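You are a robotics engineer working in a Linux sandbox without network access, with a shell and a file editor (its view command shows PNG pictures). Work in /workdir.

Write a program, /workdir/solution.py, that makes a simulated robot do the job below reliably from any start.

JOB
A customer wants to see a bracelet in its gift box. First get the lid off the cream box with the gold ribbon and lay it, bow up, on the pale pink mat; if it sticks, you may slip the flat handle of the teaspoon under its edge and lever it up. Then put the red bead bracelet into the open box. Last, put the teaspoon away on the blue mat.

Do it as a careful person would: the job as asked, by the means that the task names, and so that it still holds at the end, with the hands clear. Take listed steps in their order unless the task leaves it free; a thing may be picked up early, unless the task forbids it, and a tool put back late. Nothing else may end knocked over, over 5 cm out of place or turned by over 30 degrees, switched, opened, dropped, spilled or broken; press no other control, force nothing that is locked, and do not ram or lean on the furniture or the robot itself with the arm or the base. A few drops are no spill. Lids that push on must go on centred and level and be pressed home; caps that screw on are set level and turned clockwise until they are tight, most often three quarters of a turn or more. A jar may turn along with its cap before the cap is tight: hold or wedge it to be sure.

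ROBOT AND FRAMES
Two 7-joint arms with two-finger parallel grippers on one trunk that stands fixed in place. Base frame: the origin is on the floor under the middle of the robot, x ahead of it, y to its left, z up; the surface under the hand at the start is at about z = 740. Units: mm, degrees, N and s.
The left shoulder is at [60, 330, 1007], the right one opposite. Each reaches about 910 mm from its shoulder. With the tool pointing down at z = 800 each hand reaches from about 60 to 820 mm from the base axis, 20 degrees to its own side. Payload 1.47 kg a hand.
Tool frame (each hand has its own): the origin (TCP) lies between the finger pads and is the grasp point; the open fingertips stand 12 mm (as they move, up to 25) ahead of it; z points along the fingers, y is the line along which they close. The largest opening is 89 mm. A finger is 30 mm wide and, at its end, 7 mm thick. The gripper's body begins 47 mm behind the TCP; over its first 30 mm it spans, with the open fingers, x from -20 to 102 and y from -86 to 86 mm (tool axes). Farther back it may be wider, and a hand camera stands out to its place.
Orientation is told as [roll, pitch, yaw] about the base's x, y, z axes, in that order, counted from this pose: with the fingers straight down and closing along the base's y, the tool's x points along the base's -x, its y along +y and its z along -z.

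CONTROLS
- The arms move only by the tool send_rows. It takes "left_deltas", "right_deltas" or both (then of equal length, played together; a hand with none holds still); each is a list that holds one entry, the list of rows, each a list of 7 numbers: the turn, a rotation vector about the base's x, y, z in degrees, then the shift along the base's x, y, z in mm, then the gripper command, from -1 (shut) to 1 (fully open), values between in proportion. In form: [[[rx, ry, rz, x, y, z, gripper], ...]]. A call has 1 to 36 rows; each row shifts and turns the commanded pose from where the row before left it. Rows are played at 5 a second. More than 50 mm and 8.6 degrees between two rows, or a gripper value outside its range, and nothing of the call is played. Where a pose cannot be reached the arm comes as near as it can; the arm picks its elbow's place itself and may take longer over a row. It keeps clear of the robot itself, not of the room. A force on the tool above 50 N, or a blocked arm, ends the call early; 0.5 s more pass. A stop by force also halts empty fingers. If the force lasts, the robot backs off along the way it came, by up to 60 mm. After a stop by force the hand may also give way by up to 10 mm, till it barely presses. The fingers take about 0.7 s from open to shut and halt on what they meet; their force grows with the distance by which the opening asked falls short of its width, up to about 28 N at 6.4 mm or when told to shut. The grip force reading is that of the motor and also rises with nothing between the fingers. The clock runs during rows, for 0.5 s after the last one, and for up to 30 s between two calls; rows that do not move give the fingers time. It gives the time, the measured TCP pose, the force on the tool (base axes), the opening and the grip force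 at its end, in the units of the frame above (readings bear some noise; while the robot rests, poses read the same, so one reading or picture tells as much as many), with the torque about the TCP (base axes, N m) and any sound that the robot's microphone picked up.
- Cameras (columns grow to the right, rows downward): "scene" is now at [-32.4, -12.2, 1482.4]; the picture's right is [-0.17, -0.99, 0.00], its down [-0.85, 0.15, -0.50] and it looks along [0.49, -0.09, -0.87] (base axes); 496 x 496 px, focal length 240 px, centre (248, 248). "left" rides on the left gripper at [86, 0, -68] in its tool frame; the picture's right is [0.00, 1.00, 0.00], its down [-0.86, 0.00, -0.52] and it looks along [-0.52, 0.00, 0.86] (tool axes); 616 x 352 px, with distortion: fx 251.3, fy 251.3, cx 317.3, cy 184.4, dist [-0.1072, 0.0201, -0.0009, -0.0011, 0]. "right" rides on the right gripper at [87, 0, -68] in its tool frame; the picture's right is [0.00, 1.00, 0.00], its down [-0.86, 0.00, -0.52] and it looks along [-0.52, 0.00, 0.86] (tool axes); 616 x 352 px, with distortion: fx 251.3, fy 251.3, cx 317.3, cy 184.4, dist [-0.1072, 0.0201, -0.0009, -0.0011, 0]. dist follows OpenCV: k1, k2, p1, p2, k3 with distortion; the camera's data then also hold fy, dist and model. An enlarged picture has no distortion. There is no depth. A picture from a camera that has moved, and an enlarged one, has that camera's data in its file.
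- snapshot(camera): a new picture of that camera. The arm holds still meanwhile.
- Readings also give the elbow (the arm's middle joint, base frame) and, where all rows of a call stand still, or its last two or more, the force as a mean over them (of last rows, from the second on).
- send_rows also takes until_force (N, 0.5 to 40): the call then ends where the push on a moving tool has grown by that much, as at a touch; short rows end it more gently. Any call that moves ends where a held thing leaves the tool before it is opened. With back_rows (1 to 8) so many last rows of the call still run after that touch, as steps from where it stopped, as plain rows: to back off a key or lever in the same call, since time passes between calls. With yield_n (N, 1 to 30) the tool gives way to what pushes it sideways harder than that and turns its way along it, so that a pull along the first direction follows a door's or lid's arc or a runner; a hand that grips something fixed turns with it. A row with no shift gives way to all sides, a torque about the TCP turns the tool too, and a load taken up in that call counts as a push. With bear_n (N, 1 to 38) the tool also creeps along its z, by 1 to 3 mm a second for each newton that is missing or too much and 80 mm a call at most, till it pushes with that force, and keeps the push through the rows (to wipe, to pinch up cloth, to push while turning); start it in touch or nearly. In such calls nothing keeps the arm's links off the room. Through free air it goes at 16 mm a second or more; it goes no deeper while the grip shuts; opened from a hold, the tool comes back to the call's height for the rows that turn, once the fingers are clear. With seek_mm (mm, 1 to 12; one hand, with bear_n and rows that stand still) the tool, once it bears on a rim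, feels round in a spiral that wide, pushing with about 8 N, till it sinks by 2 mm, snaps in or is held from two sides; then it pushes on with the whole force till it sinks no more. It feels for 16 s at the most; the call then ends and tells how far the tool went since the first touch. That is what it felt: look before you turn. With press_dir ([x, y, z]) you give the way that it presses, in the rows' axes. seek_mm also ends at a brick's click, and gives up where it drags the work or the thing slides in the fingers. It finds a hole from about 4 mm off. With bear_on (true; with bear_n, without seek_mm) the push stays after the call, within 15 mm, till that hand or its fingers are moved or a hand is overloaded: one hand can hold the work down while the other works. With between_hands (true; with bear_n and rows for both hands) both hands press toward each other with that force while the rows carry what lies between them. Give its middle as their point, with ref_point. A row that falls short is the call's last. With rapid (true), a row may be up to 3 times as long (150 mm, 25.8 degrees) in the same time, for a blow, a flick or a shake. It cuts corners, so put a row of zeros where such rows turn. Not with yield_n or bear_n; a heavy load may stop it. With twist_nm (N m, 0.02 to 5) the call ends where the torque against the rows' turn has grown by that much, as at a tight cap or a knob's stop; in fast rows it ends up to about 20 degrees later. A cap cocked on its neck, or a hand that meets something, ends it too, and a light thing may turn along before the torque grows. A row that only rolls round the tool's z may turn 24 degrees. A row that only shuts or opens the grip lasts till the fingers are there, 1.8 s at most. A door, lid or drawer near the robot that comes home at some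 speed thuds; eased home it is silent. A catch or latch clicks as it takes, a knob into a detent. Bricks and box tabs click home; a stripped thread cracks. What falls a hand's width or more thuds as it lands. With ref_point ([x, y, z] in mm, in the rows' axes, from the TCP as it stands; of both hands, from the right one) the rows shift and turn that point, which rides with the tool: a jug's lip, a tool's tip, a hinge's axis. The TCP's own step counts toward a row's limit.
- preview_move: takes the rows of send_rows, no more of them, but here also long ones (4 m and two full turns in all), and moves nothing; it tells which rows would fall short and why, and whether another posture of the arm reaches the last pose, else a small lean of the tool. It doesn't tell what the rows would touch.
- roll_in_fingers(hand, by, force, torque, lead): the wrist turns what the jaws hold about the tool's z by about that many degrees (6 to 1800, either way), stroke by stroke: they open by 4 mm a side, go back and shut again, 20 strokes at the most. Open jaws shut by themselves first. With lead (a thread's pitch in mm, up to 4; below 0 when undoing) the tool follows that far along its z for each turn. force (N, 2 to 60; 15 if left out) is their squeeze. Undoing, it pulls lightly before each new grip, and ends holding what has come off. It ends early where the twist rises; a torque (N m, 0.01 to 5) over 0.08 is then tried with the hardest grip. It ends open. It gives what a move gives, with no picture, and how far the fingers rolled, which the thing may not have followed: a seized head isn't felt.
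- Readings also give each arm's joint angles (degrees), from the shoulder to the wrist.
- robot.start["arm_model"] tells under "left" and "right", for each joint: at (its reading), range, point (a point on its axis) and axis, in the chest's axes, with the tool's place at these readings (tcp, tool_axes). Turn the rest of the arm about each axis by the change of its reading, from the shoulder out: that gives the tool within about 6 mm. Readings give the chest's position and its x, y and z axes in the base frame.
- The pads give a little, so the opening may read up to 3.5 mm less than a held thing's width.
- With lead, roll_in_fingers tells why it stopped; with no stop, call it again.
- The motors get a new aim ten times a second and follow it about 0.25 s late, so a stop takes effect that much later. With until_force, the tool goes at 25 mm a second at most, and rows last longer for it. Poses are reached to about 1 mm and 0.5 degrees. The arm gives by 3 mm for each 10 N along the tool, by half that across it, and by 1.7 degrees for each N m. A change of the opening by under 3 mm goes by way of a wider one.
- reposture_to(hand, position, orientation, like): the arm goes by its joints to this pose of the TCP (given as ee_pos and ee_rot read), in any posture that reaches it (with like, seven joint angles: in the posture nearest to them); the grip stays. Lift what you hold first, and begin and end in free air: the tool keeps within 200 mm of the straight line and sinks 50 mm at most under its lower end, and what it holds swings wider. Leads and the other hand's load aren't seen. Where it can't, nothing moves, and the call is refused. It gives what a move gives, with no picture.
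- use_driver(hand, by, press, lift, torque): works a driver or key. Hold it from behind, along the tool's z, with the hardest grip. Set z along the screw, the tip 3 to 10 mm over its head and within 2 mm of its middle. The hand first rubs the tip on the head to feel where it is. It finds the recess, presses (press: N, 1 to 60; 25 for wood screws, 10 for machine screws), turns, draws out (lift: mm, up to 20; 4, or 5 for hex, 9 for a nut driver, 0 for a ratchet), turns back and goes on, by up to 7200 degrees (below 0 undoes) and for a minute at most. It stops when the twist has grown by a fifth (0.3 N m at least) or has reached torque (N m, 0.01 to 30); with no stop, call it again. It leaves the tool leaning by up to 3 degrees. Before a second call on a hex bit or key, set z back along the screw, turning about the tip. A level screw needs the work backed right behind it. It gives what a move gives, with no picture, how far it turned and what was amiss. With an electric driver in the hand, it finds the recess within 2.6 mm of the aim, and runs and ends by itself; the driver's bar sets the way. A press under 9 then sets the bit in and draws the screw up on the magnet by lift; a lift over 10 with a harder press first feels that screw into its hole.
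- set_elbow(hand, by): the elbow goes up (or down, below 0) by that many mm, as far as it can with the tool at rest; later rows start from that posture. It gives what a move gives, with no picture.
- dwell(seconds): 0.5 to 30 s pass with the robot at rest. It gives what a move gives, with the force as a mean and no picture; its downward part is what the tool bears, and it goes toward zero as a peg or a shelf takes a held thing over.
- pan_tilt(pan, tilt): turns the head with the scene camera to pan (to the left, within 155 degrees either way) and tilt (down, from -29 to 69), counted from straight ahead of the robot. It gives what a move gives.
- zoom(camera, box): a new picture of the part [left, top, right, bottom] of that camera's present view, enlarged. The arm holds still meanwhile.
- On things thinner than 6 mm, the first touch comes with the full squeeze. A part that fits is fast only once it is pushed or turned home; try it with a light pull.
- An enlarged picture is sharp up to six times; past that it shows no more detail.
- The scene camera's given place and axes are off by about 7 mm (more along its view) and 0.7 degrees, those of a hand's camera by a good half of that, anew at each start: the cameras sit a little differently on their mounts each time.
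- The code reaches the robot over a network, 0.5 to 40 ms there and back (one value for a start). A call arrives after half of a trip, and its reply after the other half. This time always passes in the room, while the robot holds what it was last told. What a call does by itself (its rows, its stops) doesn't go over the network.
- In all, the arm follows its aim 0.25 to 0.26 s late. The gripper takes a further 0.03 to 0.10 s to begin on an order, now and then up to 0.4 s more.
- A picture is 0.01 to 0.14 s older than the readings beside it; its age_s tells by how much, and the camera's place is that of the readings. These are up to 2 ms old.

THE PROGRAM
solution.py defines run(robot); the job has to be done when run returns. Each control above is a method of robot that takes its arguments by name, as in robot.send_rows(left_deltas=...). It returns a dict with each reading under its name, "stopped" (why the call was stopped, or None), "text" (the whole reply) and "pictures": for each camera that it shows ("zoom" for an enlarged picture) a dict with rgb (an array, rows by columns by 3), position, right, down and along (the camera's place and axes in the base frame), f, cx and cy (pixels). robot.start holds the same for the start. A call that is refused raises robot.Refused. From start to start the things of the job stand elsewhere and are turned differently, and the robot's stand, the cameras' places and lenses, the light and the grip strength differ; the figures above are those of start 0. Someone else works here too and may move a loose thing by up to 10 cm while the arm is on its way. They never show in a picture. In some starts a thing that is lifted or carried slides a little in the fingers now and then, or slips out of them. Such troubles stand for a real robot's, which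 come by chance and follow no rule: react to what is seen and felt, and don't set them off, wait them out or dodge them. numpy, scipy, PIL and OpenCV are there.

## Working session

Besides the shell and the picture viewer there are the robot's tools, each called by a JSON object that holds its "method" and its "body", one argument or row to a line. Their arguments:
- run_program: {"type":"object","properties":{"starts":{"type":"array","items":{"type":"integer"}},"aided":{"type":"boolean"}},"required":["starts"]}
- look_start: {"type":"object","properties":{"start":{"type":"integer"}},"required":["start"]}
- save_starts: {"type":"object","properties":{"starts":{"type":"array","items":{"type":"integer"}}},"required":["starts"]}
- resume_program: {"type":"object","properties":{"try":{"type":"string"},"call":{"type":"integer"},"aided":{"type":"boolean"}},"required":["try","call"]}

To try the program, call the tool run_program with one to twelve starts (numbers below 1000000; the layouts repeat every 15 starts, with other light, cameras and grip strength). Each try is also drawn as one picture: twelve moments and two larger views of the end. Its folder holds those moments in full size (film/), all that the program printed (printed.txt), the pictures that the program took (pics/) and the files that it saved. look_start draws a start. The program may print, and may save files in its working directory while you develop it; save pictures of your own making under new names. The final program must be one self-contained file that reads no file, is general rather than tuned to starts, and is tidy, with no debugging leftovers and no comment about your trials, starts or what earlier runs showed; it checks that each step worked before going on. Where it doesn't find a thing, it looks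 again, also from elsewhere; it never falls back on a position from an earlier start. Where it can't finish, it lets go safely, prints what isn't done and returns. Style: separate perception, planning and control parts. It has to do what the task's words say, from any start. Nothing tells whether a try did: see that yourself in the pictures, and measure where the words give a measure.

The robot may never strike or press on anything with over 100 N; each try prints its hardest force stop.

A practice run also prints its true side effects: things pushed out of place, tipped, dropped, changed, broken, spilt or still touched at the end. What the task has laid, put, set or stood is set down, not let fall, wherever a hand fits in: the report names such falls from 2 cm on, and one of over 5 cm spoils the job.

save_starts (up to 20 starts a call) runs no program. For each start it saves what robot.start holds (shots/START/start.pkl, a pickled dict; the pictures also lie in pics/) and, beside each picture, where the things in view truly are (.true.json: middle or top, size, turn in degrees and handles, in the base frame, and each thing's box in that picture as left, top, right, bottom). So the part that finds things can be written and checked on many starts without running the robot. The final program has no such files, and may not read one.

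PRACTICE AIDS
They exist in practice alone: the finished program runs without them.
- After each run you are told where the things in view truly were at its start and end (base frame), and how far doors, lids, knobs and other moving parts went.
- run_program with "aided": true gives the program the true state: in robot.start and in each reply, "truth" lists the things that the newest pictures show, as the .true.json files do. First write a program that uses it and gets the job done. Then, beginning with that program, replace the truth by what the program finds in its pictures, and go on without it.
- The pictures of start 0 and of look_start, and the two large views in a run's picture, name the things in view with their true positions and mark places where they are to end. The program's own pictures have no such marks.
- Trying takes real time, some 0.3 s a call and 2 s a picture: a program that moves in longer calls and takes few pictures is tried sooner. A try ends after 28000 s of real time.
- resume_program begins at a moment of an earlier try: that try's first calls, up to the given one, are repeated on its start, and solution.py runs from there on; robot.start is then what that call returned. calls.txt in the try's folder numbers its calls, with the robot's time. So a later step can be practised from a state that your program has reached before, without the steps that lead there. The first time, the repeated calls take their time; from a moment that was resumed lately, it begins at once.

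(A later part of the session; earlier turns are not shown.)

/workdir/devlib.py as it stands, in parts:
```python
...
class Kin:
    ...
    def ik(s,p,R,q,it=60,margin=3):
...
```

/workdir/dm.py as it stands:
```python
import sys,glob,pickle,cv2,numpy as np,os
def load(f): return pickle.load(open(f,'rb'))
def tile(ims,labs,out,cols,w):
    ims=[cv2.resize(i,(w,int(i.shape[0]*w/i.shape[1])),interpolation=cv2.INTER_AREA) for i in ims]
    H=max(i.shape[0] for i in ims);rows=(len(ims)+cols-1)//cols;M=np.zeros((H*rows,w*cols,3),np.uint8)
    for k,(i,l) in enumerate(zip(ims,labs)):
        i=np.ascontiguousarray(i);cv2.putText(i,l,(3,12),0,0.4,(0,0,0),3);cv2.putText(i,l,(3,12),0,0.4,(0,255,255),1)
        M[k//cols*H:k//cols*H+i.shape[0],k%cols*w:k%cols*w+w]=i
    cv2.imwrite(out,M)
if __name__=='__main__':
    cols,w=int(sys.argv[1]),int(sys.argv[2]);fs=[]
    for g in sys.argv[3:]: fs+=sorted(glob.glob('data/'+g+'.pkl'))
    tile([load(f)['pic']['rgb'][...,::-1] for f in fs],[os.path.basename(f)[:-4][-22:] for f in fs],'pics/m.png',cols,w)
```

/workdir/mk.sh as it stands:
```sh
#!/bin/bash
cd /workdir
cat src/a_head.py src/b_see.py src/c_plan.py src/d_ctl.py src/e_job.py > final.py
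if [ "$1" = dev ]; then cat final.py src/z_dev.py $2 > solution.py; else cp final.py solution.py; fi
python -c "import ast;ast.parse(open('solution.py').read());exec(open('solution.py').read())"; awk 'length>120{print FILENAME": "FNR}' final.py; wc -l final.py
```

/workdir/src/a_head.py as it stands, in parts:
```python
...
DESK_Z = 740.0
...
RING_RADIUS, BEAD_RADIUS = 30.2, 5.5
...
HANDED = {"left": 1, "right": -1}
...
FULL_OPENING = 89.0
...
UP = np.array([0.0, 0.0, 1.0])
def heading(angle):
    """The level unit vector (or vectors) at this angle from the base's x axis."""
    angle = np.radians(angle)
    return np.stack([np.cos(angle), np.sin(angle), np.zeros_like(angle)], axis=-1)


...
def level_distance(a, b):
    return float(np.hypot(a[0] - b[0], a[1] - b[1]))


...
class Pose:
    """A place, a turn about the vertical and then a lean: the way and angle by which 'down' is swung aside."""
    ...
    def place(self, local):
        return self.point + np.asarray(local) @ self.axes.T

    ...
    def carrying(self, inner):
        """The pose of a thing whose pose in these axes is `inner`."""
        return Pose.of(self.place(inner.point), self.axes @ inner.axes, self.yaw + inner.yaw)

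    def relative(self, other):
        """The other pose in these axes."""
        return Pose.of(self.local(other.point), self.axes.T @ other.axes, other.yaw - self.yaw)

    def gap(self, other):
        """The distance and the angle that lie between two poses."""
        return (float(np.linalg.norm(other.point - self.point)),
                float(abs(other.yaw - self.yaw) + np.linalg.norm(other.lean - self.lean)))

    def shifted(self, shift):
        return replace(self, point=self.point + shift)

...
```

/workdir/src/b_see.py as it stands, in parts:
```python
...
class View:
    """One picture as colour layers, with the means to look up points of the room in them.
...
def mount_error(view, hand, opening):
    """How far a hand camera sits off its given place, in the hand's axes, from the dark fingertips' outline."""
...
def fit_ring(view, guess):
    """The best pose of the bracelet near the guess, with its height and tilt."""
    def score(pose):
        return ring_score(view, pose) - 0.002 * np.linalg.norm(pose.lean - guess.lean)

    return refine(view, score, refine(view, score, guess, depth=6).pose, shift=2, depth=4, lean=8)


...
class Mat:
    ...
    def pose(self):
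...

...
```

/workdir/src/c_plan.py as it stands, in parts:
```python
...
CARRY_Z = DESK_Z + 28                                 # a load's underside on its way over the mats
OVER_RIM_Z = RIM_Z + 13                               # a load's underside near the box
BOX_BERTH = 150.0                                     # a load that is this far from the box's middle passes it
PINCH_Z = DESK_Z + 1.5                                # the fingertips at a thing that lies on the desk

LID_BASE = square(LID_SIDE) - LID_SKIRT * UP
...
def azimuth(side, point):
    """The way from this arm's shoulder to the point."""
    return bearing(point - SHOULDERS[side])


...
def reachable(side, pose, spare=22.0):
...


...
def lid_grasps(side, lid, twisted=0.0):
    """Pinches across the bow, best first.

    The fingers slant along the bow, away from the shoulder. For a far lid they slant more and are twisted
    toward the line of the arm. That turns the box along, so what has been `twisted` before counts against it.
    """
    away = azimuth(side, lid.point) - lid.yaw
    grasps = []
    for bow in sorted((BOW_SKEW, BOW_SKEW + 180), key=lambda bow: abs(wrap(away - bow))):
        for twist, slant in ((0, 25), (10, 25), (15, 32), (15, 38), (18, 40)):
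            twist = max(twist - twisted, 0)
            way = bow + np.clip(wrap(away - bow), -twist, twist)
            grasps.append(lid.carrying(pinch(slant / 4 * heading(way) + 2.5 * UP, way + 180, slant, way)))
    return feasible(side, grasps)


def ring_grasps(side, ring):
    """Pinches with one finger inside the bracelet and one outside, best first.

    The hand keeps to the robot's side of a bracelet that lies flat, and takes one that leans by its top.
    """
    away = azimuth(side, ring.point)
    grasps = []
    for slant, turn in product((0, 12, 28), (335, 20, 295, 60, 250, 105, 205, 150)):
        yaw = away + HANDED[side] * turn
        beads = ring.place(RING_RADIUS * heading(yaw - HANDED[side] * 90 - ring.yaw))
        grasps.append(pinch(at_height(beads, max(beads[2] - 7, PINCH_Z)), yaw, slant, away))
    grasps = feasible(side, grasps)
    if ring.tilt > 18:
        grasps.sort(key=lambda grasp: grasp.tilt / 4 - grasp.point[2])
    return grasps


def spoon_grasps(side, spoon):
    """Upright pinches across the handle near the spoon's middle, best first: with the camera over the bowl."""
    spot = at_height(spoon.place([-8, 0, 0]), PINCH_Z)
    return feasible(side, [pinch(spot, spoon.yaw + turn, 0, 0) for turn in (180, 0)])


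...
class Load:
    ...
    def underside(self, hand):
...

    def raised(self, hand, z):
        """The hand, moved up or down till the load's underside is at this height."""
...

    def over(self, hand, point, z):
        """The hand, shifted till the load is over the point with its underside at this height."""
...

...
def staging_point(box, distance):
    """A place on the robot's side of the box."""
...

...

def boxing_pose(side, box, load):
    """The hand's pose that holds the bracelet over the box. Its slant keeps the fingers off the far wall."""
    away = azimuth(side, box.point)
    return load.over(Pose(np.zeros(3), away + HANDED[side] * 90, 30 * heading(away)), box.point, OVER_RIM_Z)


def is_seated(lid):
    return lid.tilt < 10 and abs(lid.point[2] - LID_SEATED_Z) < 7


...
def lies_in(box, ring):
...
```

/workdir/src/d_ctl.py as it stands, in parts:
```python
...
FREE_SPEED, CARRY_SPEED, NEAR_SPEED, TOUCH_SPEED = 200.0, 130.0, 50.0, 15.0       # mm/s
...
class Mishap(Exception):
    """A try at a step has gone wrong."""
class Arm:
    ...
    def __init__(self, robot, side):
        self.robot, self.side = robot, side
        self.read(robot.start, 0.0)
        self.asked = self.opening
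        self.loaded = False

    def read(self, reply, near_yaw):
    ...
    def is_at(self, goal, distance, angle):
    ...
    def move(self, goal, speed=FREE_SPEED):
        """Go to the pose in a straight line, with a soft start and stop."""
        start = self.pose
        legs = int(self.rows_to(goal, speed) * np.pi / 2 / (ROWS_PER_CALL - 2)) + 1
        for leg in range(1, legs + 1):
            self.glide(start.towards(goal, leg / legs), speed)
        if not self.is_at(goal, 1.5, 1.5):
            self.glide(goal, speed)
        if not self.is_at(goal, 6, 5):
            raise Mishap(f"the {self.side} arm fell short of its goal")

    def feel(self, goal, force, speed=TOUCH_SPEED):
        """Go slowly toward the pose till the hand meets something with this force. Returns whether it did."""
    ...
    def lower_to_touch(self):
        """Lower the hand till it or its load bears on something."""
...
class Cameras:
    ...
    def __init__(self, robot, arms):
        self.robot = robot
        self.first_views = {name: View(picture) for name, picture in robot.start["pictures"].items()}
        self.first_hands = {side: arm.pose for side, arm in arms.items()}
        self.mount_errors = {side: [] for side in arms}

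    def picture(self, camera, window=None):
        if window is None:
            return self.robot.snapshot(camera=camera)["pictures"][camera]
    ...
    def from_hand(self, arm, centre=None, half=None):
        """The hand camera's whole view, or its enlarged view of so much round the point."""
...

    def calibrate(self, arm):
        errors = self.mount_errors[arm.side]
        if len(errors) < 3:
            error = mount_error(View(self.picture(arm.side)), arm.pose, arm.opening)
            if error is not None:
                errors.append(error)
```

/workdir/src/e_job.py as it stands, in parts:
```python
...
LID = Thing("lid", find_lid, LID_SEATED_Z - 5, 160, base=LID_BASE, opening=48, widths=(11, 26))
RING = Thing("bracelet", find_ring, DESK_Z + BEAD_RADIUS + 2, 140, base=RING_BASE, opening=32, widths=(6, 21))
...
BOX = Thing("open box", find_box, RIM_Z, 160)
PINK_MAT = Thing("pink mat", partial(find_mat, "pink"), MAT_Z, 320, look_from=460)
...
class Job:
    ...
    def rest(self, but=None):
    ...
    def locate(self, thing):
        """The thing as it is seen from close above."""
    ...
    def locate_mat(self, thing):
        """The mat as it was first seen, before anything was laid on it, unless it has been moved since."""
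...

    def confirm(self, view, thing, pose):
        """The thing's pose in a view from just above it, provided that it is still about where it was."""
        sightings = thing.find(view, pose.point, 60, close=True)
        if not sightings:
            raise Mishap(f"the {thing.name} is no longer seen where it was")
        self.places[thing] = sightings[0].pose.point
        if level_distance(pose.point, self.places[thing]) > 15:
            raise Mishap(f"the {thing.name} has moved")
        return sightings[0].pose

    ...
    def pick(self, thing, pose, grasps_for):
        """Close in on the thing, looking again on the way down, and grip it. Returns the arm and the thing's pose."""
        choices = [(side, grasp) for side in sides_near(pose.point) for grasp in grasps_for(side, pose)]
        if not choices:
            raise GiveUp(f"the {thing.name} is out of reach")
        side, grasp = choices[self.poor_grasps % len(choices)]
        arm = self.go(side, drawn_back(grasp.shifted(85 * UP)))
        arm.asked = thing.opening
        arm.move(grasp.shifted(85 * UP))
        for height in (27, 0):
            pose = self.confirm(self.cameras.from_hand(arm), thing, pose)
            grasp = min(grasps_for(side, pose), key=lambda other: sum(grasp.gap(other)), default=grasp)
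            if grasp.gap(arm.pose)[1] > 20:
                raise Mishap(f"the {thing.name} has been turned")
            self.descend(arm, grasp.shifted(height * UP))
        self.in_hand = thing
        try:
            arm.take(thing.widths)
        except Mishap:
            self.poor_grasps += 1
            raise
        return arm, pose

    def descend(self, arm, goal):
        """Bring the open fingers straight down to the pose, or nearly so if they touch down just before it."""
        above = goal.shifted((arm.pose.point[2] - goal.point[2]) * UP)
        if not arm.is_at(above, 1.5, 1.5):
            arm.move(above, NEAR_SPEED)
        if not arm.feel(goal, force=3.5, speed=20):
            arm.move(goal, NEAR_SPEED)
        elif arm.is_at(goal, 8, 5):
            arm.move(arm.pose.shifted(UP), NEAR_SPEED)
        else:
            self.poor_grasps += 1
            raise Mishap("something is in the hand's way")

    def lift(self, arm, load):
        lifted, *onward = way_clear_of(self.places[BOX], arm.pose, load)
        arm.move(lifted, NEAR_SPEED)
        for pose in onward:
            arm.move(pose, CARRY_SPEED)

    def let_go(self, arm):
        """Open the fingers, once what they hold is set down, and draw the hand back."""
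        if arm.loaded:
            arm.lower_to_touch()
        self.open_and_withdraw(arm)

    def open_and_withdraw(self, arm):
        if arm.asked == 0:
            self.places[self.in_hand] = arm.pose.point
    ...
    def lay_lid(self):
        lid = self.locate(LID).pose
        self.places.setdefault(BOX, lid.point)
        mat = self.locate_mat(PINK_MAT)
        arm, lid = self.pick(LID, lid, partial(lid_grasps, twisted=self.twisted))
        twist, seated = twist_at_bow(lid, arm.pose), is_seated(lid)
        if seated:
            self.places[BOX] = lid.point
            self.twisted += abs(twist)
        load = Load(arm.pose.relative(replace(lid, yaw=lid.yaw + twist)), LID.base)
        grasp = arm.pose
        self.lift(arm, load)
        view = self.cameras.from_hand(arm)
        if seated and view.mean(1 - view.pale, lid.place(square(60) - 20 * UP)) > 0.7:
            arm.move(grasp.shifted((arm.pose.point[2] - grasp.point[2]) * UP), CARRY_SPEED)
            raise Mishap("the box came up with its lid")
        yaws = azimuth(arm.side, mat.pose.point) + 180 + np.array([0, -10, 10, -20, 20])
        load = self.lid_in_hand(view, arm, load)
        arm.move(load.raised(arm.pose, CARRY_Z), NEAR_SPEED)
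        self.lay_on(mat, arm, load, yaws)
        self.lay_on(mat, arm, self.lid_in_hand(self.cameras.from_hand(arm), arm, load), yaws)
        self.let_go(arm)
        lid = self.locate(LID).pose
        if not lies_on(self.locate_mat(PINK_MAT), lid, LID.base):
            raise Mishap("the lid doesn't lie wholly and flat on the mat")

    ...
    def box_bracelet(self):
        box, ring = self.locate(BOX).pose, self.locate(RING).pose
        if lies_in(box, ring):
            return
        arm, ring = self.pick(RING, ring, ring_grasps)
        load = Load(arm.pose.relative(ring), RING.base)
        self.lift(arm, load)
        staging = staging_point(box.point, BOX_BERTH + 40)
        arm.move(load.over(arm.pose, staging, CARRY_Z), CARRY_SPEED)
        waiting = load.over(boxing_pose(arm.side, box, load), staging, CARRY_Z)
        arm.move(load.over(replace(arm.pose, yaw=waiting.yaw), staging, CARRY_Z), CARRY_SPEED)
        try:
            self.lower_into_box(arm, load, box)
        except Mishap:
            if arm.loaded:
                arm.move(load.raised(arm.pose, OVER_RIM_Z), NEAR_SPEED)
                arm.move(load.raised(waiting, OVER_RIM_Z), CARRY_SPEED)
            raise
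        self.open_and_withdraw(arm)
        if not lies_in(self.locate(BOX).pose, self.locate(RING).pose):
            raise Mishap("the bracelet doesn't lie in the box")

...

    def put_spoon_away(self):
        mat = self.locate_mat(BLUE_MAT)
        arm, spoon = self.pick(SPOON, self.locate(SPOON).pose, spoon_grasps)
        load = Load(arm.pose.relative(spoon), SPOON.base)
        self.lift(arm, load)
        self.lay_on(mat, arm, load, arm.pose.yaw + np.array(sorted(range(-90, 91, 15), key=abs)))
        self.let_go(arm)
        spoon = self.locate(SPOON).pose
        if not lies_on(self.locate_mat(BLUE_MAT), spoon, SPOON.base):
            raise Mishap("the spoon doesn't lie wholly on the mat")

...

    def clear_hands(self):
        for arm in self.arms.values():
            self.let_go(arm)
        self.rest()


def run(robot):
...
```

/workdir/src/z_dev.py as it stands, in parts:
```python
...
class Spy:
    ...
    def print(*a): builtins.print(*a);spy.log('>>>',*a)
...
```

```bash
cd /workdir; python - <<'EOF'
def sub(fn,*pairs):
    s=open(fn).read()
    for a,b in pairs:
        assert s.count(a)==1,(fn,a,s.count(a));s=s.replace(a,b)
    open(fn,'w').write(s)
open('sub.py','w').write('''def sub(fn,*pairs):
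    s=open(fn).read()
    for a,b in pairs:
        assert s.count(a)==1,(fn,a,s.count(a));s=s.replace(a,b)
    open(fn,'w').write(s)
''')
sub('src/c_plan.py',
("PINCH_Z = DESK_Z + 1.5                                # the fingertips at a thing that lies on the desk\n",""),
("max(beads[2] - 7, PINCH_Z)","max(beads[2] - 8, DESK_Z)"),
("spoon.place([-8, 0, 0]), PINCH_Z)","spoon.place([-8, 0, 0]), DESK_Z)"),
("way) + 2.5 * UP, way + 180","way) + UP, way + 180"),
('''    away = azimuth(side, box.point)
    return load.over(Pose(np.zeros(3), away + HANDED[side] * 90, 30 * heading(away)), box.point, OVER_RIM_Z)
''','''    away = azimuth(side, box.point)
    for slant in (28, 32, 36, 40):
        hand = load.over(Pose(np.zeros(3), away + HANDED[side] * 90, slant * heading(away)), box.point, OVER_RIM_Z)
        if reachable(side, hand, spare=12) and reachable(side, load.raised(hand, DESK_Z - 15), spare=12):
            break
    return hand
'''),
('''def boxing_pose(''','''def way_to_box(side, box, hand, load):
    """The hand's poses that take the bracelet to the robot's side of the box, turn it there and raise it."""
    staging = staging_point(box.point, BOX_BERTH + 40)
    swung = replace(hand, yaw=hand.yaw + azimuth(side, staging) - azimuth(side, hand.point))
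    boxing = boxing_pose(side, box, load)
    return [load.over(swung, staging, CARRY_Z), load.over(replace(hand, yaw=boxing.yaw), staging, CARRY_Z),
            load.over(boxing, staging_point(box.point, BOX_BERTH - 30), OVER_RIM_Z)]


def boxing_pose('''))
sub('src/d_ctl.py',
("if not self.is_at(goal, 1.5, 1.5):","if not self.is_at(goal, 2.5, 2):"),
('''        self.mount_errors = {side: [] for side in arms}
''','''        self.mount_errors = {side: [] for side in arms}
        for side, arm in arms.items():
            self.calibrate(arm, self.first_views[side])
'''),
('''    def calibrate(self, arm):
        errors = self.mount_errors[arm.side]
        if len(errors) < 3:
            error = mount_error(View(self.picture(arm.side)), arm.pose, arm.opening)
''','''    def calibrate(self, arm, view=None):
        errors = self.mount_errors[arm.side]
        if len(errors) < 3:
            error = mount_error(view or View(self.picture(arm.side)), arm.pose, arm.opening)
'''),
("self.asked = self.opening\n","self.asked = FULL_OPENING\n"))
s=open('src/e_job.py').read()
i,j=s.index("    def descend("),s.index("    def lift(")
s=s[:i]+'''    def descend(self, arm, goal, touch):
        """Bring the open fingers straight down to the pose or, with `touch`, till they bear on what is there."""
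        above = goal.shifted((arm.pose.point[2] - goal.point[2]) * UP)
        if not arm.is_at(above, 2.5, 2):
            arm.move(above, NEAR_SPEED)
        met = arm.feel(goal.shifted(-3 * UP), force=2) if touch else arm.feel(goal, force=3.5, speed=25)
        if met and not arm.is_at(goal, 9, 5):
            self.poor_grasps += 1
            raise Mishap("something is in the hand's way")

'''+s[j:]
s=s.replace("self.descend(arm, grasp.shifted(height * UP))","self.descend(arm, grasp.shifted(height * UP), touch=height == 0)")
i,j=s.index("        staging = staging_point(box.point, BOX_BERTH + 40)"),s.index("    def put_spoon_away")
s=s[:i]+'''        for waiting in way_to_box(arm.side, box, arm.pose, load):
            arm.move(waiting, CARRY_SPEED)
        try:
            self.lower_into_box(arm, self.centre_over_box(arm, load, box))
        except Mishap:
            if arm.loaded:
                arm.move(load.raised(arm.pose, OVER_RIM_Z), NEAR_SPEED)
                arm.move(waiting, CARRY_SPEED)
            raise
        self.let_go(arm)
        if not lies_in(self.locate(BOX).pose, self.locate(RING).pose):
            raise Mishap("the bracelet doesn't lie in the box")

    def centre_over_box(self, arm, load, box):
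        """Steer the bracelet over the middle of the box by sight. Returns how it sits in the fingers."""
        for _ in range(5):
            view = self.cameras.from_hand(arm)
            seen = fit_ring(view, arm.pose.carrying(load.inner))
            if seen.score < 0.3:
                raise Mishap("the bracelet isn't seen in the fingers")
            load = replace(load, inner=arm.pose.relative(seen.pose))
            box = self.spot(view, BOX, box)
            goal = boxing_pose(arm.side, box, load)
            arrived = arm.is_at(goal, 10, 6)
            arm.move(goal, CARRY_SPEED)
            if arrived:
                return load
        raise Mishap("the bracelet doesn't come to rest over the box")

    @staticmethod
    def lower_into_box(arm, load):
        """Set the bracelet's low side on the box's floor, then swing the rest of it down in the fingers."""
        arm.feel(load.raised(arm.pose, DESK_Z - 15), force=3, speed=20)
        if load.underside(arm.pose) > DESK_Z + 20:
            raise Mishap("the bracelet caught on the box's rim")
        arm.loaded = False
        arm.feel(arm.pose.shifted(-2 * RING_RADIUS * np.sin(np.radians(arm.pose.tilt - 10)) * UP), force=10)

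'''+s[j:]
open('src/e_job.py','w').write(s)
sub('src/e_job.py',
('''    def confirm(self, view, thing, pose):
        """The thing's pose in a view from just above it, provided that it is still about where it was."""
        sightings = thing.find(view, pose.point, 60, close=True)
''','''    def spot(self, view, thing, pose):
        """The thing's pose in a view from just above the place where it was."""
        sightings = thing.find(view, pose.point, 60, close=True)
'''),
('''        if level_distance(pose.point, self.places[thing]) > 15:
            raise Mishap(f"the {thing.name} has moved")
''',''),
('''            pose = self.confirm(self.cameras.from_hand(arm), thing, pose)
''','''            pose = self.spot(self.cameras.from_hand(arm), thing, pose)
'''),
('''            grasp = min(grasps_for(side, pose), key=lambda other: sum(grasp.gap(other)), default=grasp)
            if grasp.gap(arm.pose)[1] > 20:
                raise Mishap(f"the {thing.name} has been turned")
''','''            grasp = min(grasps_for(side, pose), key=lambda other: sum(grasp.gap(other)), default=None)
            if grasp is None or level_distance(grasp.point, arm.pose.point) > 18 or grasp.gap(arm.pose)[1] > 20:
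                raise Mishap(f"the {thing.name} has been moved")
'''),
('''            arm.lower_to_touch()
        self.open_and_withdraw(arm)

    def open_and_withdraw(self, arm):
''','''            arm.lower_to_touch()
'''),
('''        lid = self.locate(LID).pose
        self.places.setdefault(BOX, lid.point)
        mat = self.locate_mat(PINK_MAT)
''','''        mat = self.locate_mat(PINK_MAT)
        lid = self.locate(LID).pose
        self.places.setdefault(BOX, lid.point)
'''),
('''    def clear_hands(self):
        for arm in self.arms.values():
            self.let_go(arm)
        self.rest()

''',''))
EOF
sed -i 's/return step()\n//' src/e_job.py
cat > sl.py <<'EOF'
import sys,re,glob,os,numpy as np
# summary of the newest n logs
n=int(sys.argv[1]);v=len(sys.argv)>2
for f in sorted(glob.glob('data/*_????.log'),key=os.path.getmtime)[-n:]:
    L=open(f).read().split('\n');print('==',os.path.basename(f),[l for l in L if l.startswith('mount')][-1:][0].replace('array','')[-150:] if any(l.startswith('mount') for l in L) else 'UNFINISHED')
    prev='';pic=''
    for k,l in enumerate(L):
        if ' PIC ' in l:pic=l
        if l.startswith('>>>') and not l.startswith('>>> The lid is') or 'REFUSED' in l or 'Error' in l:print('   ',prev[:190]);print('   ',l[:200])
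        elif l.startswith('    see') and 'surveys' not in pic:
            m=re.search(r's([\d.]+) err\[(.*?)\]',l)
            if not m:print('   ',pic,l[:120])
            else:
                e=np.array(m[2].split(),float);s=float(m[1]);name=l.split()[1]
                if np.hypot(*e[:2])>(10 if name in('pink','blue') else 6) or abs(e[2])>10 or s<dict(lid=.72,bracelet=.42,spoon=.6,open=.6).get(name,0):print('   ',pic,l[:120])
        elif re.match(r'\d+ \S+ [lr] t',l):
            q=[int(x) for x in re.findall(r'\[([^\]]*)\]',l)[2].split(',')];F=int(re.search(r' F(\d+)',l)[1])
            if abs(q[6])>172 or abs(q[0])>120 or abs(q[4])>80 or F>8 or 'short' in l or 'left the tool' in l:print('   ',l[:230])
            prev=l
EOF
./mk.sh dev
```

```text
1162 final.py
```

{"method": "run_program", "body": {
  "starts": [120,122,133,136],
  "aided": true
}}

```text
start 120: the program ran to its end; ended at 151 s after 99 calls; force stops 0; side effects: none; picture: runs/018_start120/film.png
truly, at the start (base frame, mm): box lid middle [690.0, 50.0, 782.0], turned 90.0 degrees; pink bead mat middle [488.0, -348.0, 742.0], turned 89.0 degrees; red stock bracelet middle [612.0, 294.0, 744.0], turned 85.0 degrees; gift box middle [690.0, 50.0, 761.0], turned 90.0 degrees; bead spoon middle [363.0, 256.0, 747.0], turned 24.0 degrees; blue bead mat middle [458.0, 18.0, 742.0], turned 89.0 degrees; spring bead stopper middle [496.0, -77.0, 749.0], turned 45.0 degrees; measuring jug middle [560.0, 490.0, 812.0], turned 30.0 degrees; purple bracelet middle [730.0, 245.0, 852.0], turned 90.0 degrees; teal jar cap middle [700.0, 400.0, 809.0], turned 90.0 degrees; short ruler middle [400.0, -335.0, 745.0], turned 88.0 degrees; spring bead stopper middle [537.0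, -24.0, 749.0], turned 80.0 degrees; long ruler middle [420.0, 18.0, 745.0], turned 95.0 degrees; teal bead jar middle [700.0, 400.0, 776.0], turned 90.0 degrees; coral jar cap middle [715.0, 475.0, 809.0], turned 90.0 degrees; bracelet arm middle [730.0, 220.0, 810.0], turned 90.0 degrees
truly, at the end (base frame, mm): box lid middle [522.0, -336.0, 770.0], turned 105.0 degrees; pink bead mat middle [488.0, -348.0, 742.0], turned 89.0 degrees; red stock bracelet middle [687.0, 47.0, 748.0], turned 179.0 degrees; gift box middle [689.0, 51.0, 761.0], turned 90.0 degrees; bead spoon middle [515.0, 65.0, 751.0], turned 70.0 degrees; blue bead mat middle [458.0, 18.0, 742.0], turned 89.0 degrees; short ruler middle [400.0, -335.0, 745.0], turned 88.0 degrees
truly, parts that move: far bead box lid turns from 0 (shut) to 115 (open) degrees: -0 at the start, -0 to -0 on the way, -0 at the end; near bead box lid turns from 0 (shut) to 115 (open) degrees: -0 at the start, -0 to -0 on the way, -0 at the end; cleaner lid turns from 0 (shut) to 100 (open) degrees: -0 at the start, -0 to -0 on the way, -0 at the end
The lid is on the pink mat, the bracelet in the box and the spoon on the blue mat.
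id 4c2172d_221b

start 122: the program ran to its end; ended at 156 s after 103 calls; force stops 0; side effects: none; picture: runs/018_start122/film.png
truly, at the start (base frame, mm): box lid middle [790.0, 0.0, 782.0], turned 90.0 degrees; pink bead mat middle [588.0, -398.0, 742.0], turned 89.0 degrees; red stock bracelet middle [605.0, 228.0, 744.0], turned -107.0 degrees; gift box middle [790.0, 0.0, 761.0], turned 90.0 degrees; bead spoon middle [466.0, 212.0, 747.0], turned 23.0 degrees; blue bead mat middle [558.0, -32.0, 742.0], turned 89.0 degrees; measuring jug middle [660.0, 440.0, 812.0], turned 30.0 degrees; long ruler middle [520.0, -31.0, 745.0], turned 95.0 degrees; purple bracelet middle [830.0, 195.0, 852.0], turned 90.0 degrees; teal jar cap middle [800.0, 350.0, 809.0], turned 90.0 degrees; spring bead stopper middle [596.0, -127.0, 749.0], turned 45.0 degrees; teal bead jar middle [800.0, 350.0, 776.0], turned 90.0 degrees; bracelet arm middle [830.0, 170.0, 810.0], turned 90.0 degrees; coral jar cap middle [815.0, 425.0, 809.0], turned 90.0 degrees; spring bead stopper middle [637.0, -74.0, 749.0], turned 80.0 degrees; cleaner lid middle [641.0, 620.0, 857.0], turned to -0.0 degrees (shut 0.0, open 100.0)
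truly, at the end (base frame, mm): box lid middle [596.0, -312.0, 770.0], turned 98.0 degrees; pink bead mat middle [588.0, -398.0, 742.0], turned 89.0 degrees; red stock bracelet middle [782.0, -3.0, 748.0], turned -8.0 degrees; gift box middle [780.0, 2.0, 761.0], turned 105.0 degrees; bead spoon middle [592.0, -5.0, 751.0], turned 83.0 degrees; blue bead mat middle [558.0, -32.0, 742.0], turned 89.0 degrees
truly, parts that move: cleaner lid turns from 0 (shut) to 100 (open) degrees: -0 at the start, -0 to -0 on the way, -0 at the end; far bead box lid turns from 0 (shut) to 115 (open) degrees: -0 at the start, -0 to -0 on the way, -0 at the end
The lid is on the pink mat, the bracelet in the box and the spoon on the blue mat.
id 508d513_d40c

start 133: the program ran to its end; ended at 154 s after 100 calls; force stops 0; side effects: none; picture: runs/018_start133/film.png
truly, at the start (base frame, mm): box lid middle [790.0, 50.0, 782.0], turned 90.0 degrees; pink bead mat middle [588.0, -348.0, 742.0], turned 88.0 degrees; red stock bracelet middle [635.0, 271.0, 744.0], turned -76.0 degrees; gift box middle [790.0, 50.0, 761.0], turned 90.0 degrees; bead spoon middle [520.0, 270.0, 747.0], turned 90.0 degrees; blue bead mat middle [558.0, 18.0, 742.0], turned 89.0 degrees; long ruler middle [520.0, 18.0, 745.0], turned 95.0 degrees; spring bead stopper middle [596.0, -77.0, 749.0], turned 45.0 degrees; spring bead stopper middle [637.0, -24.0, 749.0], turned 80.0 degrees; short ruler middle [500.0, -336.0, 745.0], turned 88.0 degrees; measuring jug middle [660.0, 490.0, 812.0], turned 30.0 degrees; purple bracelet middle [830.0, 245.0, 852.0], turned 90.0 degrees
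truly, at the end (base frame, mm): box lid middle [623.0, -284.0, 770.0], turned 111.0 degrees; pink bead mat middle [588.0, -348.0, 742.0], turned 89.0 degrees; red stock bracelet middle [785.0, 44.0, 748.0], turned 25.0 degrees; gift box middle [788.0, 49.0, 761.0], turned 105.0 degrees; bead spoon middle [587.0, 66.0, 751.0], turned 89.0 degrees; blue bead mat middle [558.0, 18.0, 742.0], turned 89.0 degrees
truly, parts that move: far bead box lid turns from 0 (shut) to 115 (open) degrees: -0 at the start, -0 to -0 on the way, -0 at the end; cleaner lid turns from 0 (shut) to 100 (open) degrees: -0 at the start, -0 to -0 on the way, -0 at the end
The lid is on the pink mat, the bracelet in the box and the spoon on the blue mat.
id 54c744a_527b

start 136: the program ran to its end; ended at 237 s after 166 calls; force stops 0; side effects: none; picture: runs/018_start136/film.png
truly, at the start (base frame, mm): box lid middle [590.0, 50.0, 782.0], turned 90.0 degrees; pink bead mat middle [388.0, -348.0, 742.0], turned 88.0 degrees; red stock bracelet middle [453.0, 275.0, 744.0], turned -56.0 degrees; gift box middle [590.0, 50.0, 761.0], turned 90.0 degrees; bead spoon middle [270.0, 277.0, 747.0], turned 7.0 degrees; blue bead mat middle [358.0, 18.0, 742.0], turned 89.0 degrees; purple bracelet middle [630.0, 245.0, 852.0], turned 90.0 degrees; spring bead stopper middle [396.0, -77.0, 749.0], turned 45.0 degrees; spring bead stopper middle [437.0, -24.0, 749.0], turned 80.0 degrees; teal jar cap middle [600.0, 400.0, 809.0], turned 90.0 degrees; long ruler middle [320.0, 18.0, 745.0], turned 95.0 degrees; measuring jug middle [460.0, 490.0, 812.0], turned 30.0 degrees; bracelet arm middle [630.0, 220.0, 810.0], turned 90.0 degrees; teal bead jar middle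 [600.0, 400.0, 776.0], turned 90.0 degrees; coral jar cap middle [615.0, 475.0, 809.0], turned 90.0 degrees; short ruler middle [300.0, -336.0, 745.0], turned 88.0 degrees
truly, at the end (base frame, mm): box lid middle [420.0, -351.0, 770.0], turned 98.0 degrees; pink bead mat middle [388.0, -348.0, 742.0], turned 89.0 degrees; red stock bracelet middle [587.0, 46.0, 748.0], turned 38.0 degrees; gift box middle [592.0, 50.0, 761.0], turned 90.0 degrees; bead spoon middle [398.0, 52.0, 751.0], turned 77.0 degrees; blue bead mat middle [358.0, 18.0, 742.0], turned 89.0 degrees; silver loop earring middle [403.0, -507.0, 1122.0], turned 90.0 degrees; silver disc earring middle [369.0, -559.0, 1134.0], turned 90.0 degrees; wire script pendant middle [366.0, -581.0, 1108.0], turned 90.0 degrees; measuring jug middle [460.0, 490.0, 812.0], turned 30.0 degrees; short ruler middle [300.0, -336.0, 745.0], turned 88.0 degrees
truly, parts that move: far bead box lid turns from 0 (shut) to 115 (open) degrees: -0 at the start, -0 to -0 on the way, -0 at the end; near bead box lid turns from 0 (shut) to 115 (open) degrees: -0 at the start, -0 to -0 on the way, -0 at the end; red link turns from 0 (shut) to 75 (open) degrees: -0 at the start, -0 to -0 on the way, 0 at the end; rear top drawer slides from 0 (shut) to 305 (open) mm: 0 at the start, 0 to 0 on the way, 0 at the end
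Trying again: it slipped out of the fingers.
Trying again: the left arm fell short of its goal.
Trying again: the spoon is no longer seen where it was.
The lid is on the pink mat, the bracelet in the box and the spoon on the blue mat.
id 69f61e8_1cd1
```

```bash
cd /workdir; python sl.py 4; grep -n -B8 -A6 "fell short" data/69f61e8_1cd1.log | cut -c1-260
```

```text
== 4c2172d_221b.log mount {'left': [([-3.3,  0.7,  1.8]), ([-1.7,  0.8,  2.2]), ([-1.3,  1. ,  1.6])], 'right': [([ 6.9,  4.4, -5.6]), ([ 6.2,  3.1, -5.9])]} real s 266
== 54c744a_527b.log mount {'left': [([ 0.8,  2.9, -3.9]), ([-0.2,  2.7, -4.1]), ([-0.4,  2.5, -3.4])], 'right': [([ 4.3, -5.2, -2.4]), ([ 4.3, -4.8, -2.2])]} real s 271
    7 PIC 4 right zoom lay_lid.locate_mat.locate.look_down_on     see pink mat [ 603.  -344.9  744. ] y0 t0 s0.00 err[15.   3.1  0. ]
    38 PIC 15 right zoom lay_lid.locate_mat.locate.look_down_on     see pink mat [ 603.8 -345.   744. ] y0 t0 s0.00 err[15.8  3.   0. ]
    61 PIC 22 left snapshot box_bracelet.centre_over_box     see bracelet [671.6  45.1 807.7] y-260 t26 s0.65 err[  1.6   5.1 -14.8]
    63 PIC 23 left snapshot box_bracelet.centre_over_box     see bracelet [791.5  49.3 815. ] y-260 t26 s0.66 err[  1.5   5.3 -14.5]
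== 508d513_d40c.log . ,  0.1, -2.4]), ([ 2.3, -0.2, -2.2]), ([ 1.9,  0.3, -2.3])], 'right': [([-0.2, -1. , -1.2]), ([-0.2, -0.3, -0.3]), ([-0.3,  0. , -0.4])]} real s 277
    60 PIC 23 left snapshot box_bracelet.centre_over_box     see open box [797.8   0.5 776.7] y14 t0 s0.59 err[ 8.8 -0.5 -5.3]
    62 PIC 24 left snapshot box_bracelet.centre_over_box     see bracelet [798.6   3.3 812.9] y-258 t31 s0.62 err[  2.6   5.3 -14.6]
== 69f61e8_1cd1.log mount {'left': [([-0.5, -1.7, -1.6]), ([-0.5, -0.6, -1. ]), ([-1.1, -0.6, -0.9])], 'right': [([-3.3, -0.6,  0. ])]} real s 406
    24 lay_lid.lift.move l t31 [443.7, 44.0, 856.3] [0, 25, 98] F0 w 0.1 [6, 4, 27, 138, 39, 27, -83] stopped in row 10 (left hand): the held thing left the tool; the commanded pose is now the measured one
    24 lay_lid.lift.move l t31 [443.7, 44.0, 856.3] [0, 25, 98] F0 w 0.1 [6, 4, 27, 138, 39, 27, -83] stopped in row 10 (left hand): the held thing left the tool; the commanded pose is now the m
    >>> Trying again: it slipped out of the fingers.
    39 lay_lid.pick.descend.feel l t50 [480.3, 43.7, 842.5] [-24, 28, 90] F1 w 47.8 [8, 13, 35, 132, 104, -4, -149]
    41 lay_lid.pick.descend.move l t51 [480.3, 42.6, 841.8] [-23, 26, 94] F1 w 47.8 [-7, 19, 53, 130, 100, -14, -145]
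    48 lay_lid.move l t62 [431.8, 43.0, 848.2] [-24, 26, 94] F3 w 17.8 [31, 7, 17, 136, 117, -6, -152]
    49 lay_lid.move l t63 [425.7, 40.9, 841.3] [-23, 25, 94] F2 w 17.8 [32, 8, 16, 136, 119, -7, -154]
    49 lay_lid.move l t63 [425.7, 40.9, 841.3] [-23, 25, 94] F2 w 17.8 [32, 8, 16, 136, 119, -7, -154]
    >>> Trying again: the left arm fell short of its goal.
    50 let_go.lower_to_touch.feel l t65 [427.3, 41.9, 821.1] [-23, 26, 94] F1 w 17.8 [54, 11, -7, 134, 131, -2, -166] stopped in row 10 (left hand): the force on the tool changed by as much as was asked; the commanded pose now l
    51 let_go.release.grip l t67 [427.0, 40.3, 822.2] [-23, 26, 94] F1 w 28.2 [53, 11, -6, 134, 131, -3, -165]
    107 box_bracelet.move l t141 [375.9, 18.5, 796.2] [0, 0, -62] F1 w 13.7 [6, 15, 38, 134, -16, 36, 174]
    110 box_bracelet.move l t155 [485.9, 31.9, 850.0] [-28, 0, 62] F2 w 13.7 [-41, 34, 75, 132, -82, 30, -24]
    111 PIC 35 left snapshot box_bracelet.centre_over_box     see bracelet [475.9  43.2 805.3] y-265 t28 s0.62 err[  2.9   4.2 -13.2]
    113 PIC 36 left snapshot box_bracelet.centre_over_box     see bracelet [592.2  54.1 812.6] y-265 t25 s0.64 err[  4.2   7.1 -17.9]
    115 box_bracelet.lower_into_box.feel l t163 [601.7, 36.1, 796.6] [-28, 0, 62] F1 w 13.7 [-26, 51, 59, 111, -86, 33, -33] stopped in row 18 (left hand): the force on the tool changed by as much as was asked; the commanded pose now 
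    116 box_bracelet.lower_into_box.feel l t165 [601.4, 37.5, 778.8] [-28, 0, 62] F2 w 13.3 [-25, 53, 56, 111, -89, 32, -31]
    117 box_bracelet.let_go.release.grip l t166 [601.4, 37.6, 778.5] [-28, 0, 62] F1 w 23.1 [-25, 53, 56, 111, -89, 32, -31]
    138 PIC 44 left snapshot put_spoon_away.pick     see spoon
    137 put_spoon_away.pick.descend.feel l t193 [261.9, 276.0, 792.6] [0, 0, -173] F1 w 31.6 [15, -35, 0, 180, 0, 35, 22]
    >>> Trying again: the spoon is no longer seen where it was.
57-44 lay_lid.pick.take.grip l t56 [480.1, 45.3, 818.2] [-24, 26, 94] F4 w 17.8 [-15, 27, 61, 138, 67, -22, -117]
58-45 lay_lid.lift.move l t58 [479.3, 44.3, 869.3] [-23, 26, 94] F0 w 17.8 [21, 5, 21, 142, 56, -2, -96]
59-46 lay_lid.lift.move l t60 [428.9, 42.4, 869.7] [-24, 26, 94] F1 w 17.8 [23, 0, 25, 148, 67, -4, -100]
60-    true box lid [442.0, 41.0, 837.0] 96.0 tilt 22
61-47 PIC 16 left snapshot lay_lid
62-    see lid [441.   40.5 838.1] y7 t21 s0.73 err[-1.  -0.5 -1.9]
63-48 lay_lid.move l t62 [431.8, 43.0, 848.2] [-24, 26, 94] F3 w 17.8 [31, 7, 17, 136, 117, -6, -152]
64-49 lay_lid.move l t63 [425.7, 40.9, 841.3] [-23, 25, 94] F2 w 17.8 [32, 8, 16, 136, 119, -7, -154]
65:>>> Trying again: the left arm fell short of its goal.
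66-50 let_go.lower_to_touch.feel l t65 [427.3, 41.9, 821.1] [-23, 26, 94] F1 w 17.8 [54, 11, -7, 134, 131, -2, -166] stopped in row 10 (left hand): the force on the tool changed by as much as was asked; the commanded pose now l
67-51 let_go.release.grip l t67 [427.0, 40.3, 822.2] [-23, 26, 94] F1 w 28.2 [53, 11, -6, 134, 131, -3, -165]
68-52 let_go.withdraw.move l t69 [344.5, 113.1, 979.4] [-23, 26, 94] F0 w 28.2 [18, -49, 21, 165, 37, 32, -70]
69-53 let_go.withdraw.move l t70 [348.8, 109.5, 980.4] [-23, 25, 94] F1 w 28.2 [17, -48, 22, 164, 36, 31, -70]
70-54 let_go.withdraw.grip l t71 [348.8, 109.5, 980.4] [-23, 25, 94] F1 w 88.8 [17, -48, 22, 164, 36, 31, -70]
71-55 lay_lid.locate_mat.locate.look_down_on.go.rest.travel l t73 [320.2, 330.6, 1177.1] [0, 0, 180] F0 w 88.8 [0, -37, 0, 114, 0, 103, 0]
```

View /workdir/runs/018_start136/film.png

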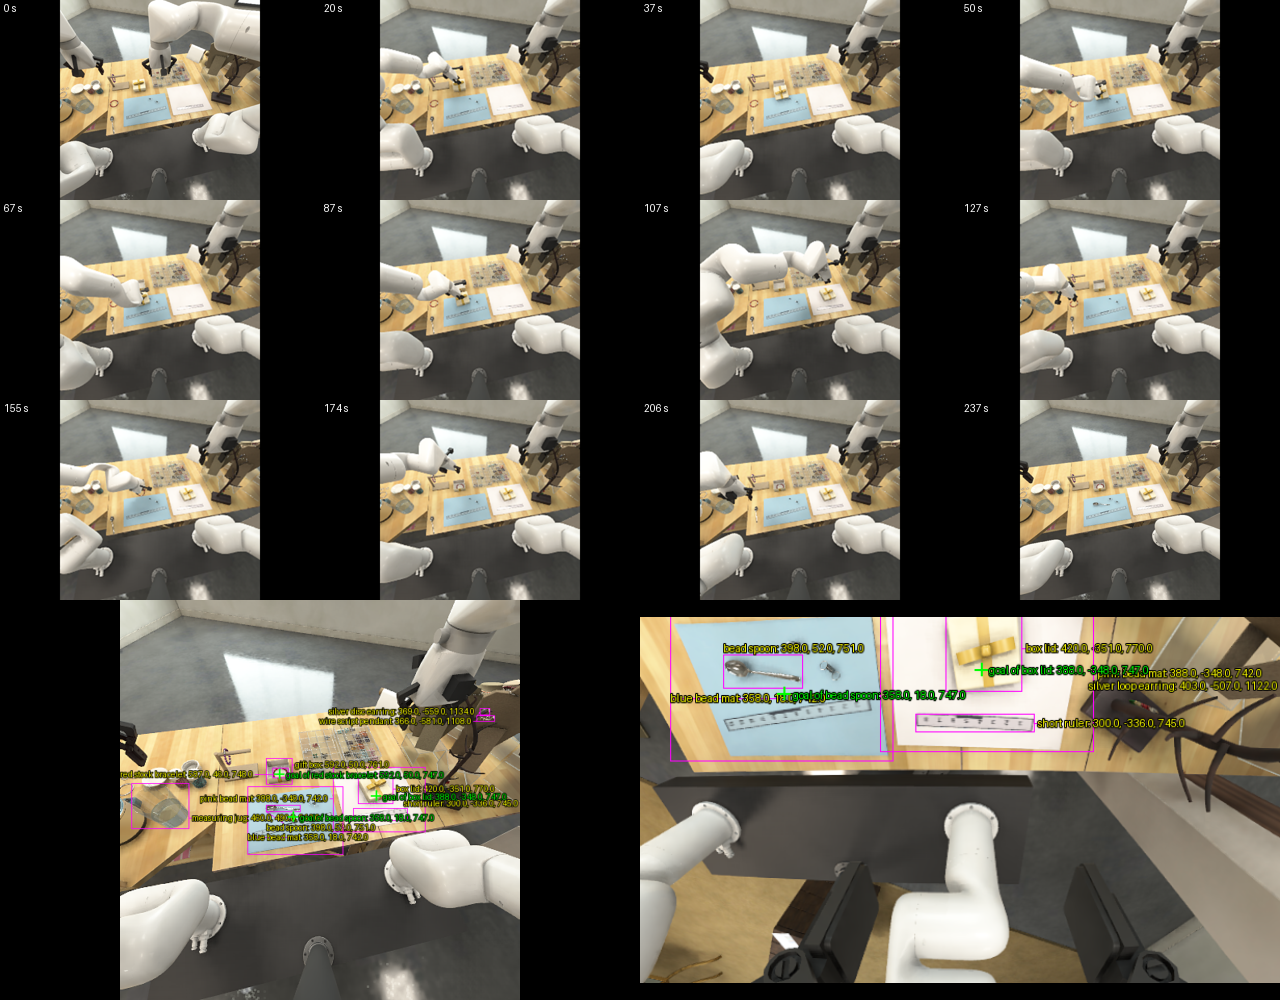

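```bash
cd /workdir; sed -n '/ PIC 23 /,/PIC 26 /p' data/508d513_d40c.log | cut -c1-170; python dm.py 3 500 '54c744a_527b_04*' '508d513_d40c_2[34]*' '69f61e8_1cd1_3[56]*' '508d513_d40c_1[0]*'; python - <<'EOF'
import pickle
exec(open('src/a_head.py').read())
from devlib import Kin
s=pickle.load(open('shots/0/start.pkl','rb'));K=Kin(s,'left')
for r in (230,210,200,190,180,160):
  o=[]
  for z in (765,800,850):
    P=Pose([60+r,330,z],180);q,e=K.ik(P.point,P.tool_axes,[0,-20,0,170,0,30,0],300,margin=1);o.append((round(e,1),q.round()[[1,2,3,5]].tolist()))
  print(r,o)
EOF
```

```text
60 PIC 23 left snapshot box_bracelet.centre_over_box
    see bracelet [675.3   3.6 814.5] y-258 t31 s0.55 err[ 2.3  2.6 -8. ]
    see open box [797.8   0.5 776.7] y14 t0 s0.59 err[ 8.8 -0.5 -5.3]
61 box_bracelet.centre_over_box.move l t92 [808.0, -7.8, 859.0] [-32, 0, 66] F1 w 14.0 [7, 67, 37, 51, -47, 40, -70]
    true red stock bracelet [796.0, -2.0, 826.0] -3.0 tilt 32
62 PIC 24 left snapshot box_bracelet.centre_over_box
    see bracelet [798.6   3.3 812.9] y-258 t31 s0.62 err[  2.6   5.3 -14.6]
    see open box [793.    0.  779.7] y15 t0 s0.88 err[ 4.  -1.  -2.3]
63 box_bracelet.centre_over_box.move l t93 [802.8, -10.2, 864.4] [-32, 0, 66] F0 w 14.0 [6, 66, 37, 53, -47, 40, -70]
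64 box_bracelet.lower_into_box.feel l t98 [802.7, -11.2, 797.5] [-32, 0, 66] F1 w 14.5 [8, 72, 34, 52, -48, 34, -69] stopped in row 18 (left hand): the force on the tool 
65 box_bracelet.lower_into_box.feel l t100 [802.3, -10.6, 778.2] [-32, 0, 66] F5 w 13.9 [8, 74, 33, 51, -48, 33, -68]
66 box_bracelet.let_go.release.grip l t101 [802.4, -10.2, 778.7] [-32, 0, 66] F2 w 23.3 [8, 74, 33, 51, -48, 33, -69]
67 box_bracelet.let_go.withdraw.move l t103 [688.1, 39.9, 977.0] [-32, 0, 66] F0 w 23.9 [-13, 31, 46, 96, -39, 33, -65]
68 box_bracelet.let_go.withdraw.move l t104 [689.1, 40.3, 980.4] [-32, 0, 66] F0 w 23.9 [-14, 31, 46, 95, -38, 34, -66]
69 box_bracelet.let_go.withdraw.grip l t105 [689.1, 40.3, 980.5] [-32, 0, 66] F1 w 88.8 [-14, 31, 46, 95, -38, 34, -66]
70 box_bracelet.locate.look_down_on.go.travel l t107 [725.4, 30.5, 1019.3] [0, 31, 156] F1 w 88.8 [37, 30, -16, 80, 12, 40, -7]
    true red stock bracelet [782.0, -3.0, 748.0] -8.0 tilt 0
    true gift box [780.0, 2.0, 761.0] 105.0 tilt 0
71 PIC 25 left zoom box_bracelet.locate.look_down_on
    see open box [780.7   2.5 781.6] y15 t0 s0.90 err[ 0.7  0.5 -0.4]
72 box_bracelet.locate.look_down_on.go.rest.travel l t109 [319.2, 330.2, 1177.0] [0, 0, -180] F1 w 88.8 [0, -37, 0, 114, 0, 102, 0]
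73 box_bracelet.locate.look_down_on.go.travel r t112 [734.0, -39.6, 984.8] [0, 31, -157] F0 w 88.7 [42, 34, -24, 82, 21, 36, -12]
74 PIC 26 right snapshot box_bracelet.locate.look_down_on.calibrate
230 [(np.float64(0.1), [-19.0, -0.0, 177.0, 22.0]), (np.float64(0.1), [-30.0, -0.0, 176.0, 34.0]), (np.float64(0.2), [-42.0, -0.0, 173.0, 50.0])]
210 [(np.float64(12.5), [-24.0, -0.0, 180.0, 23.0]), (np.float64(0.1), [-37.0, -0.0, 180.0, 37.0]), (np.float64(0.0), [-49.0, -0.0, 176.0, 54.0])]
200 [(np.float64(36.4), [-28.0, -0.0, 180.0, 25.0]), (np.float64(20.9), [-42.0, -0.0, 180.0, 40.0]), (np.float64(0.0), [-53.0, -0.0, 177.0, 56.0])]
190 [(np.float64(61.6), [-33.0, -1.0, 180.0, 28.0]), (np.float64(42.8), [-47.0, -0.0, 180.0, 43.0]), (np.float64(0.0), [-58.0, -0.0, 179.0, 59.0])]
180 [(np.float64(89.0), [-39.0, -2.0, 180.0, 32.0]), (np.float64(65.2), [-53.0, -1.0, 180.0, 47.0]), (np.float64(4.2), [-62.0, -0.0, 180.0, 62.0])]
160 [(np.float64(160.7), [-67.0, -8.0, 180.0, 53.0]), (np.float64(110.9), [-71.0, -5.0, 180.0, 61.0]), (np.float64(33.9), [-73.0, -0.0, 180.0, 70.0])]
```

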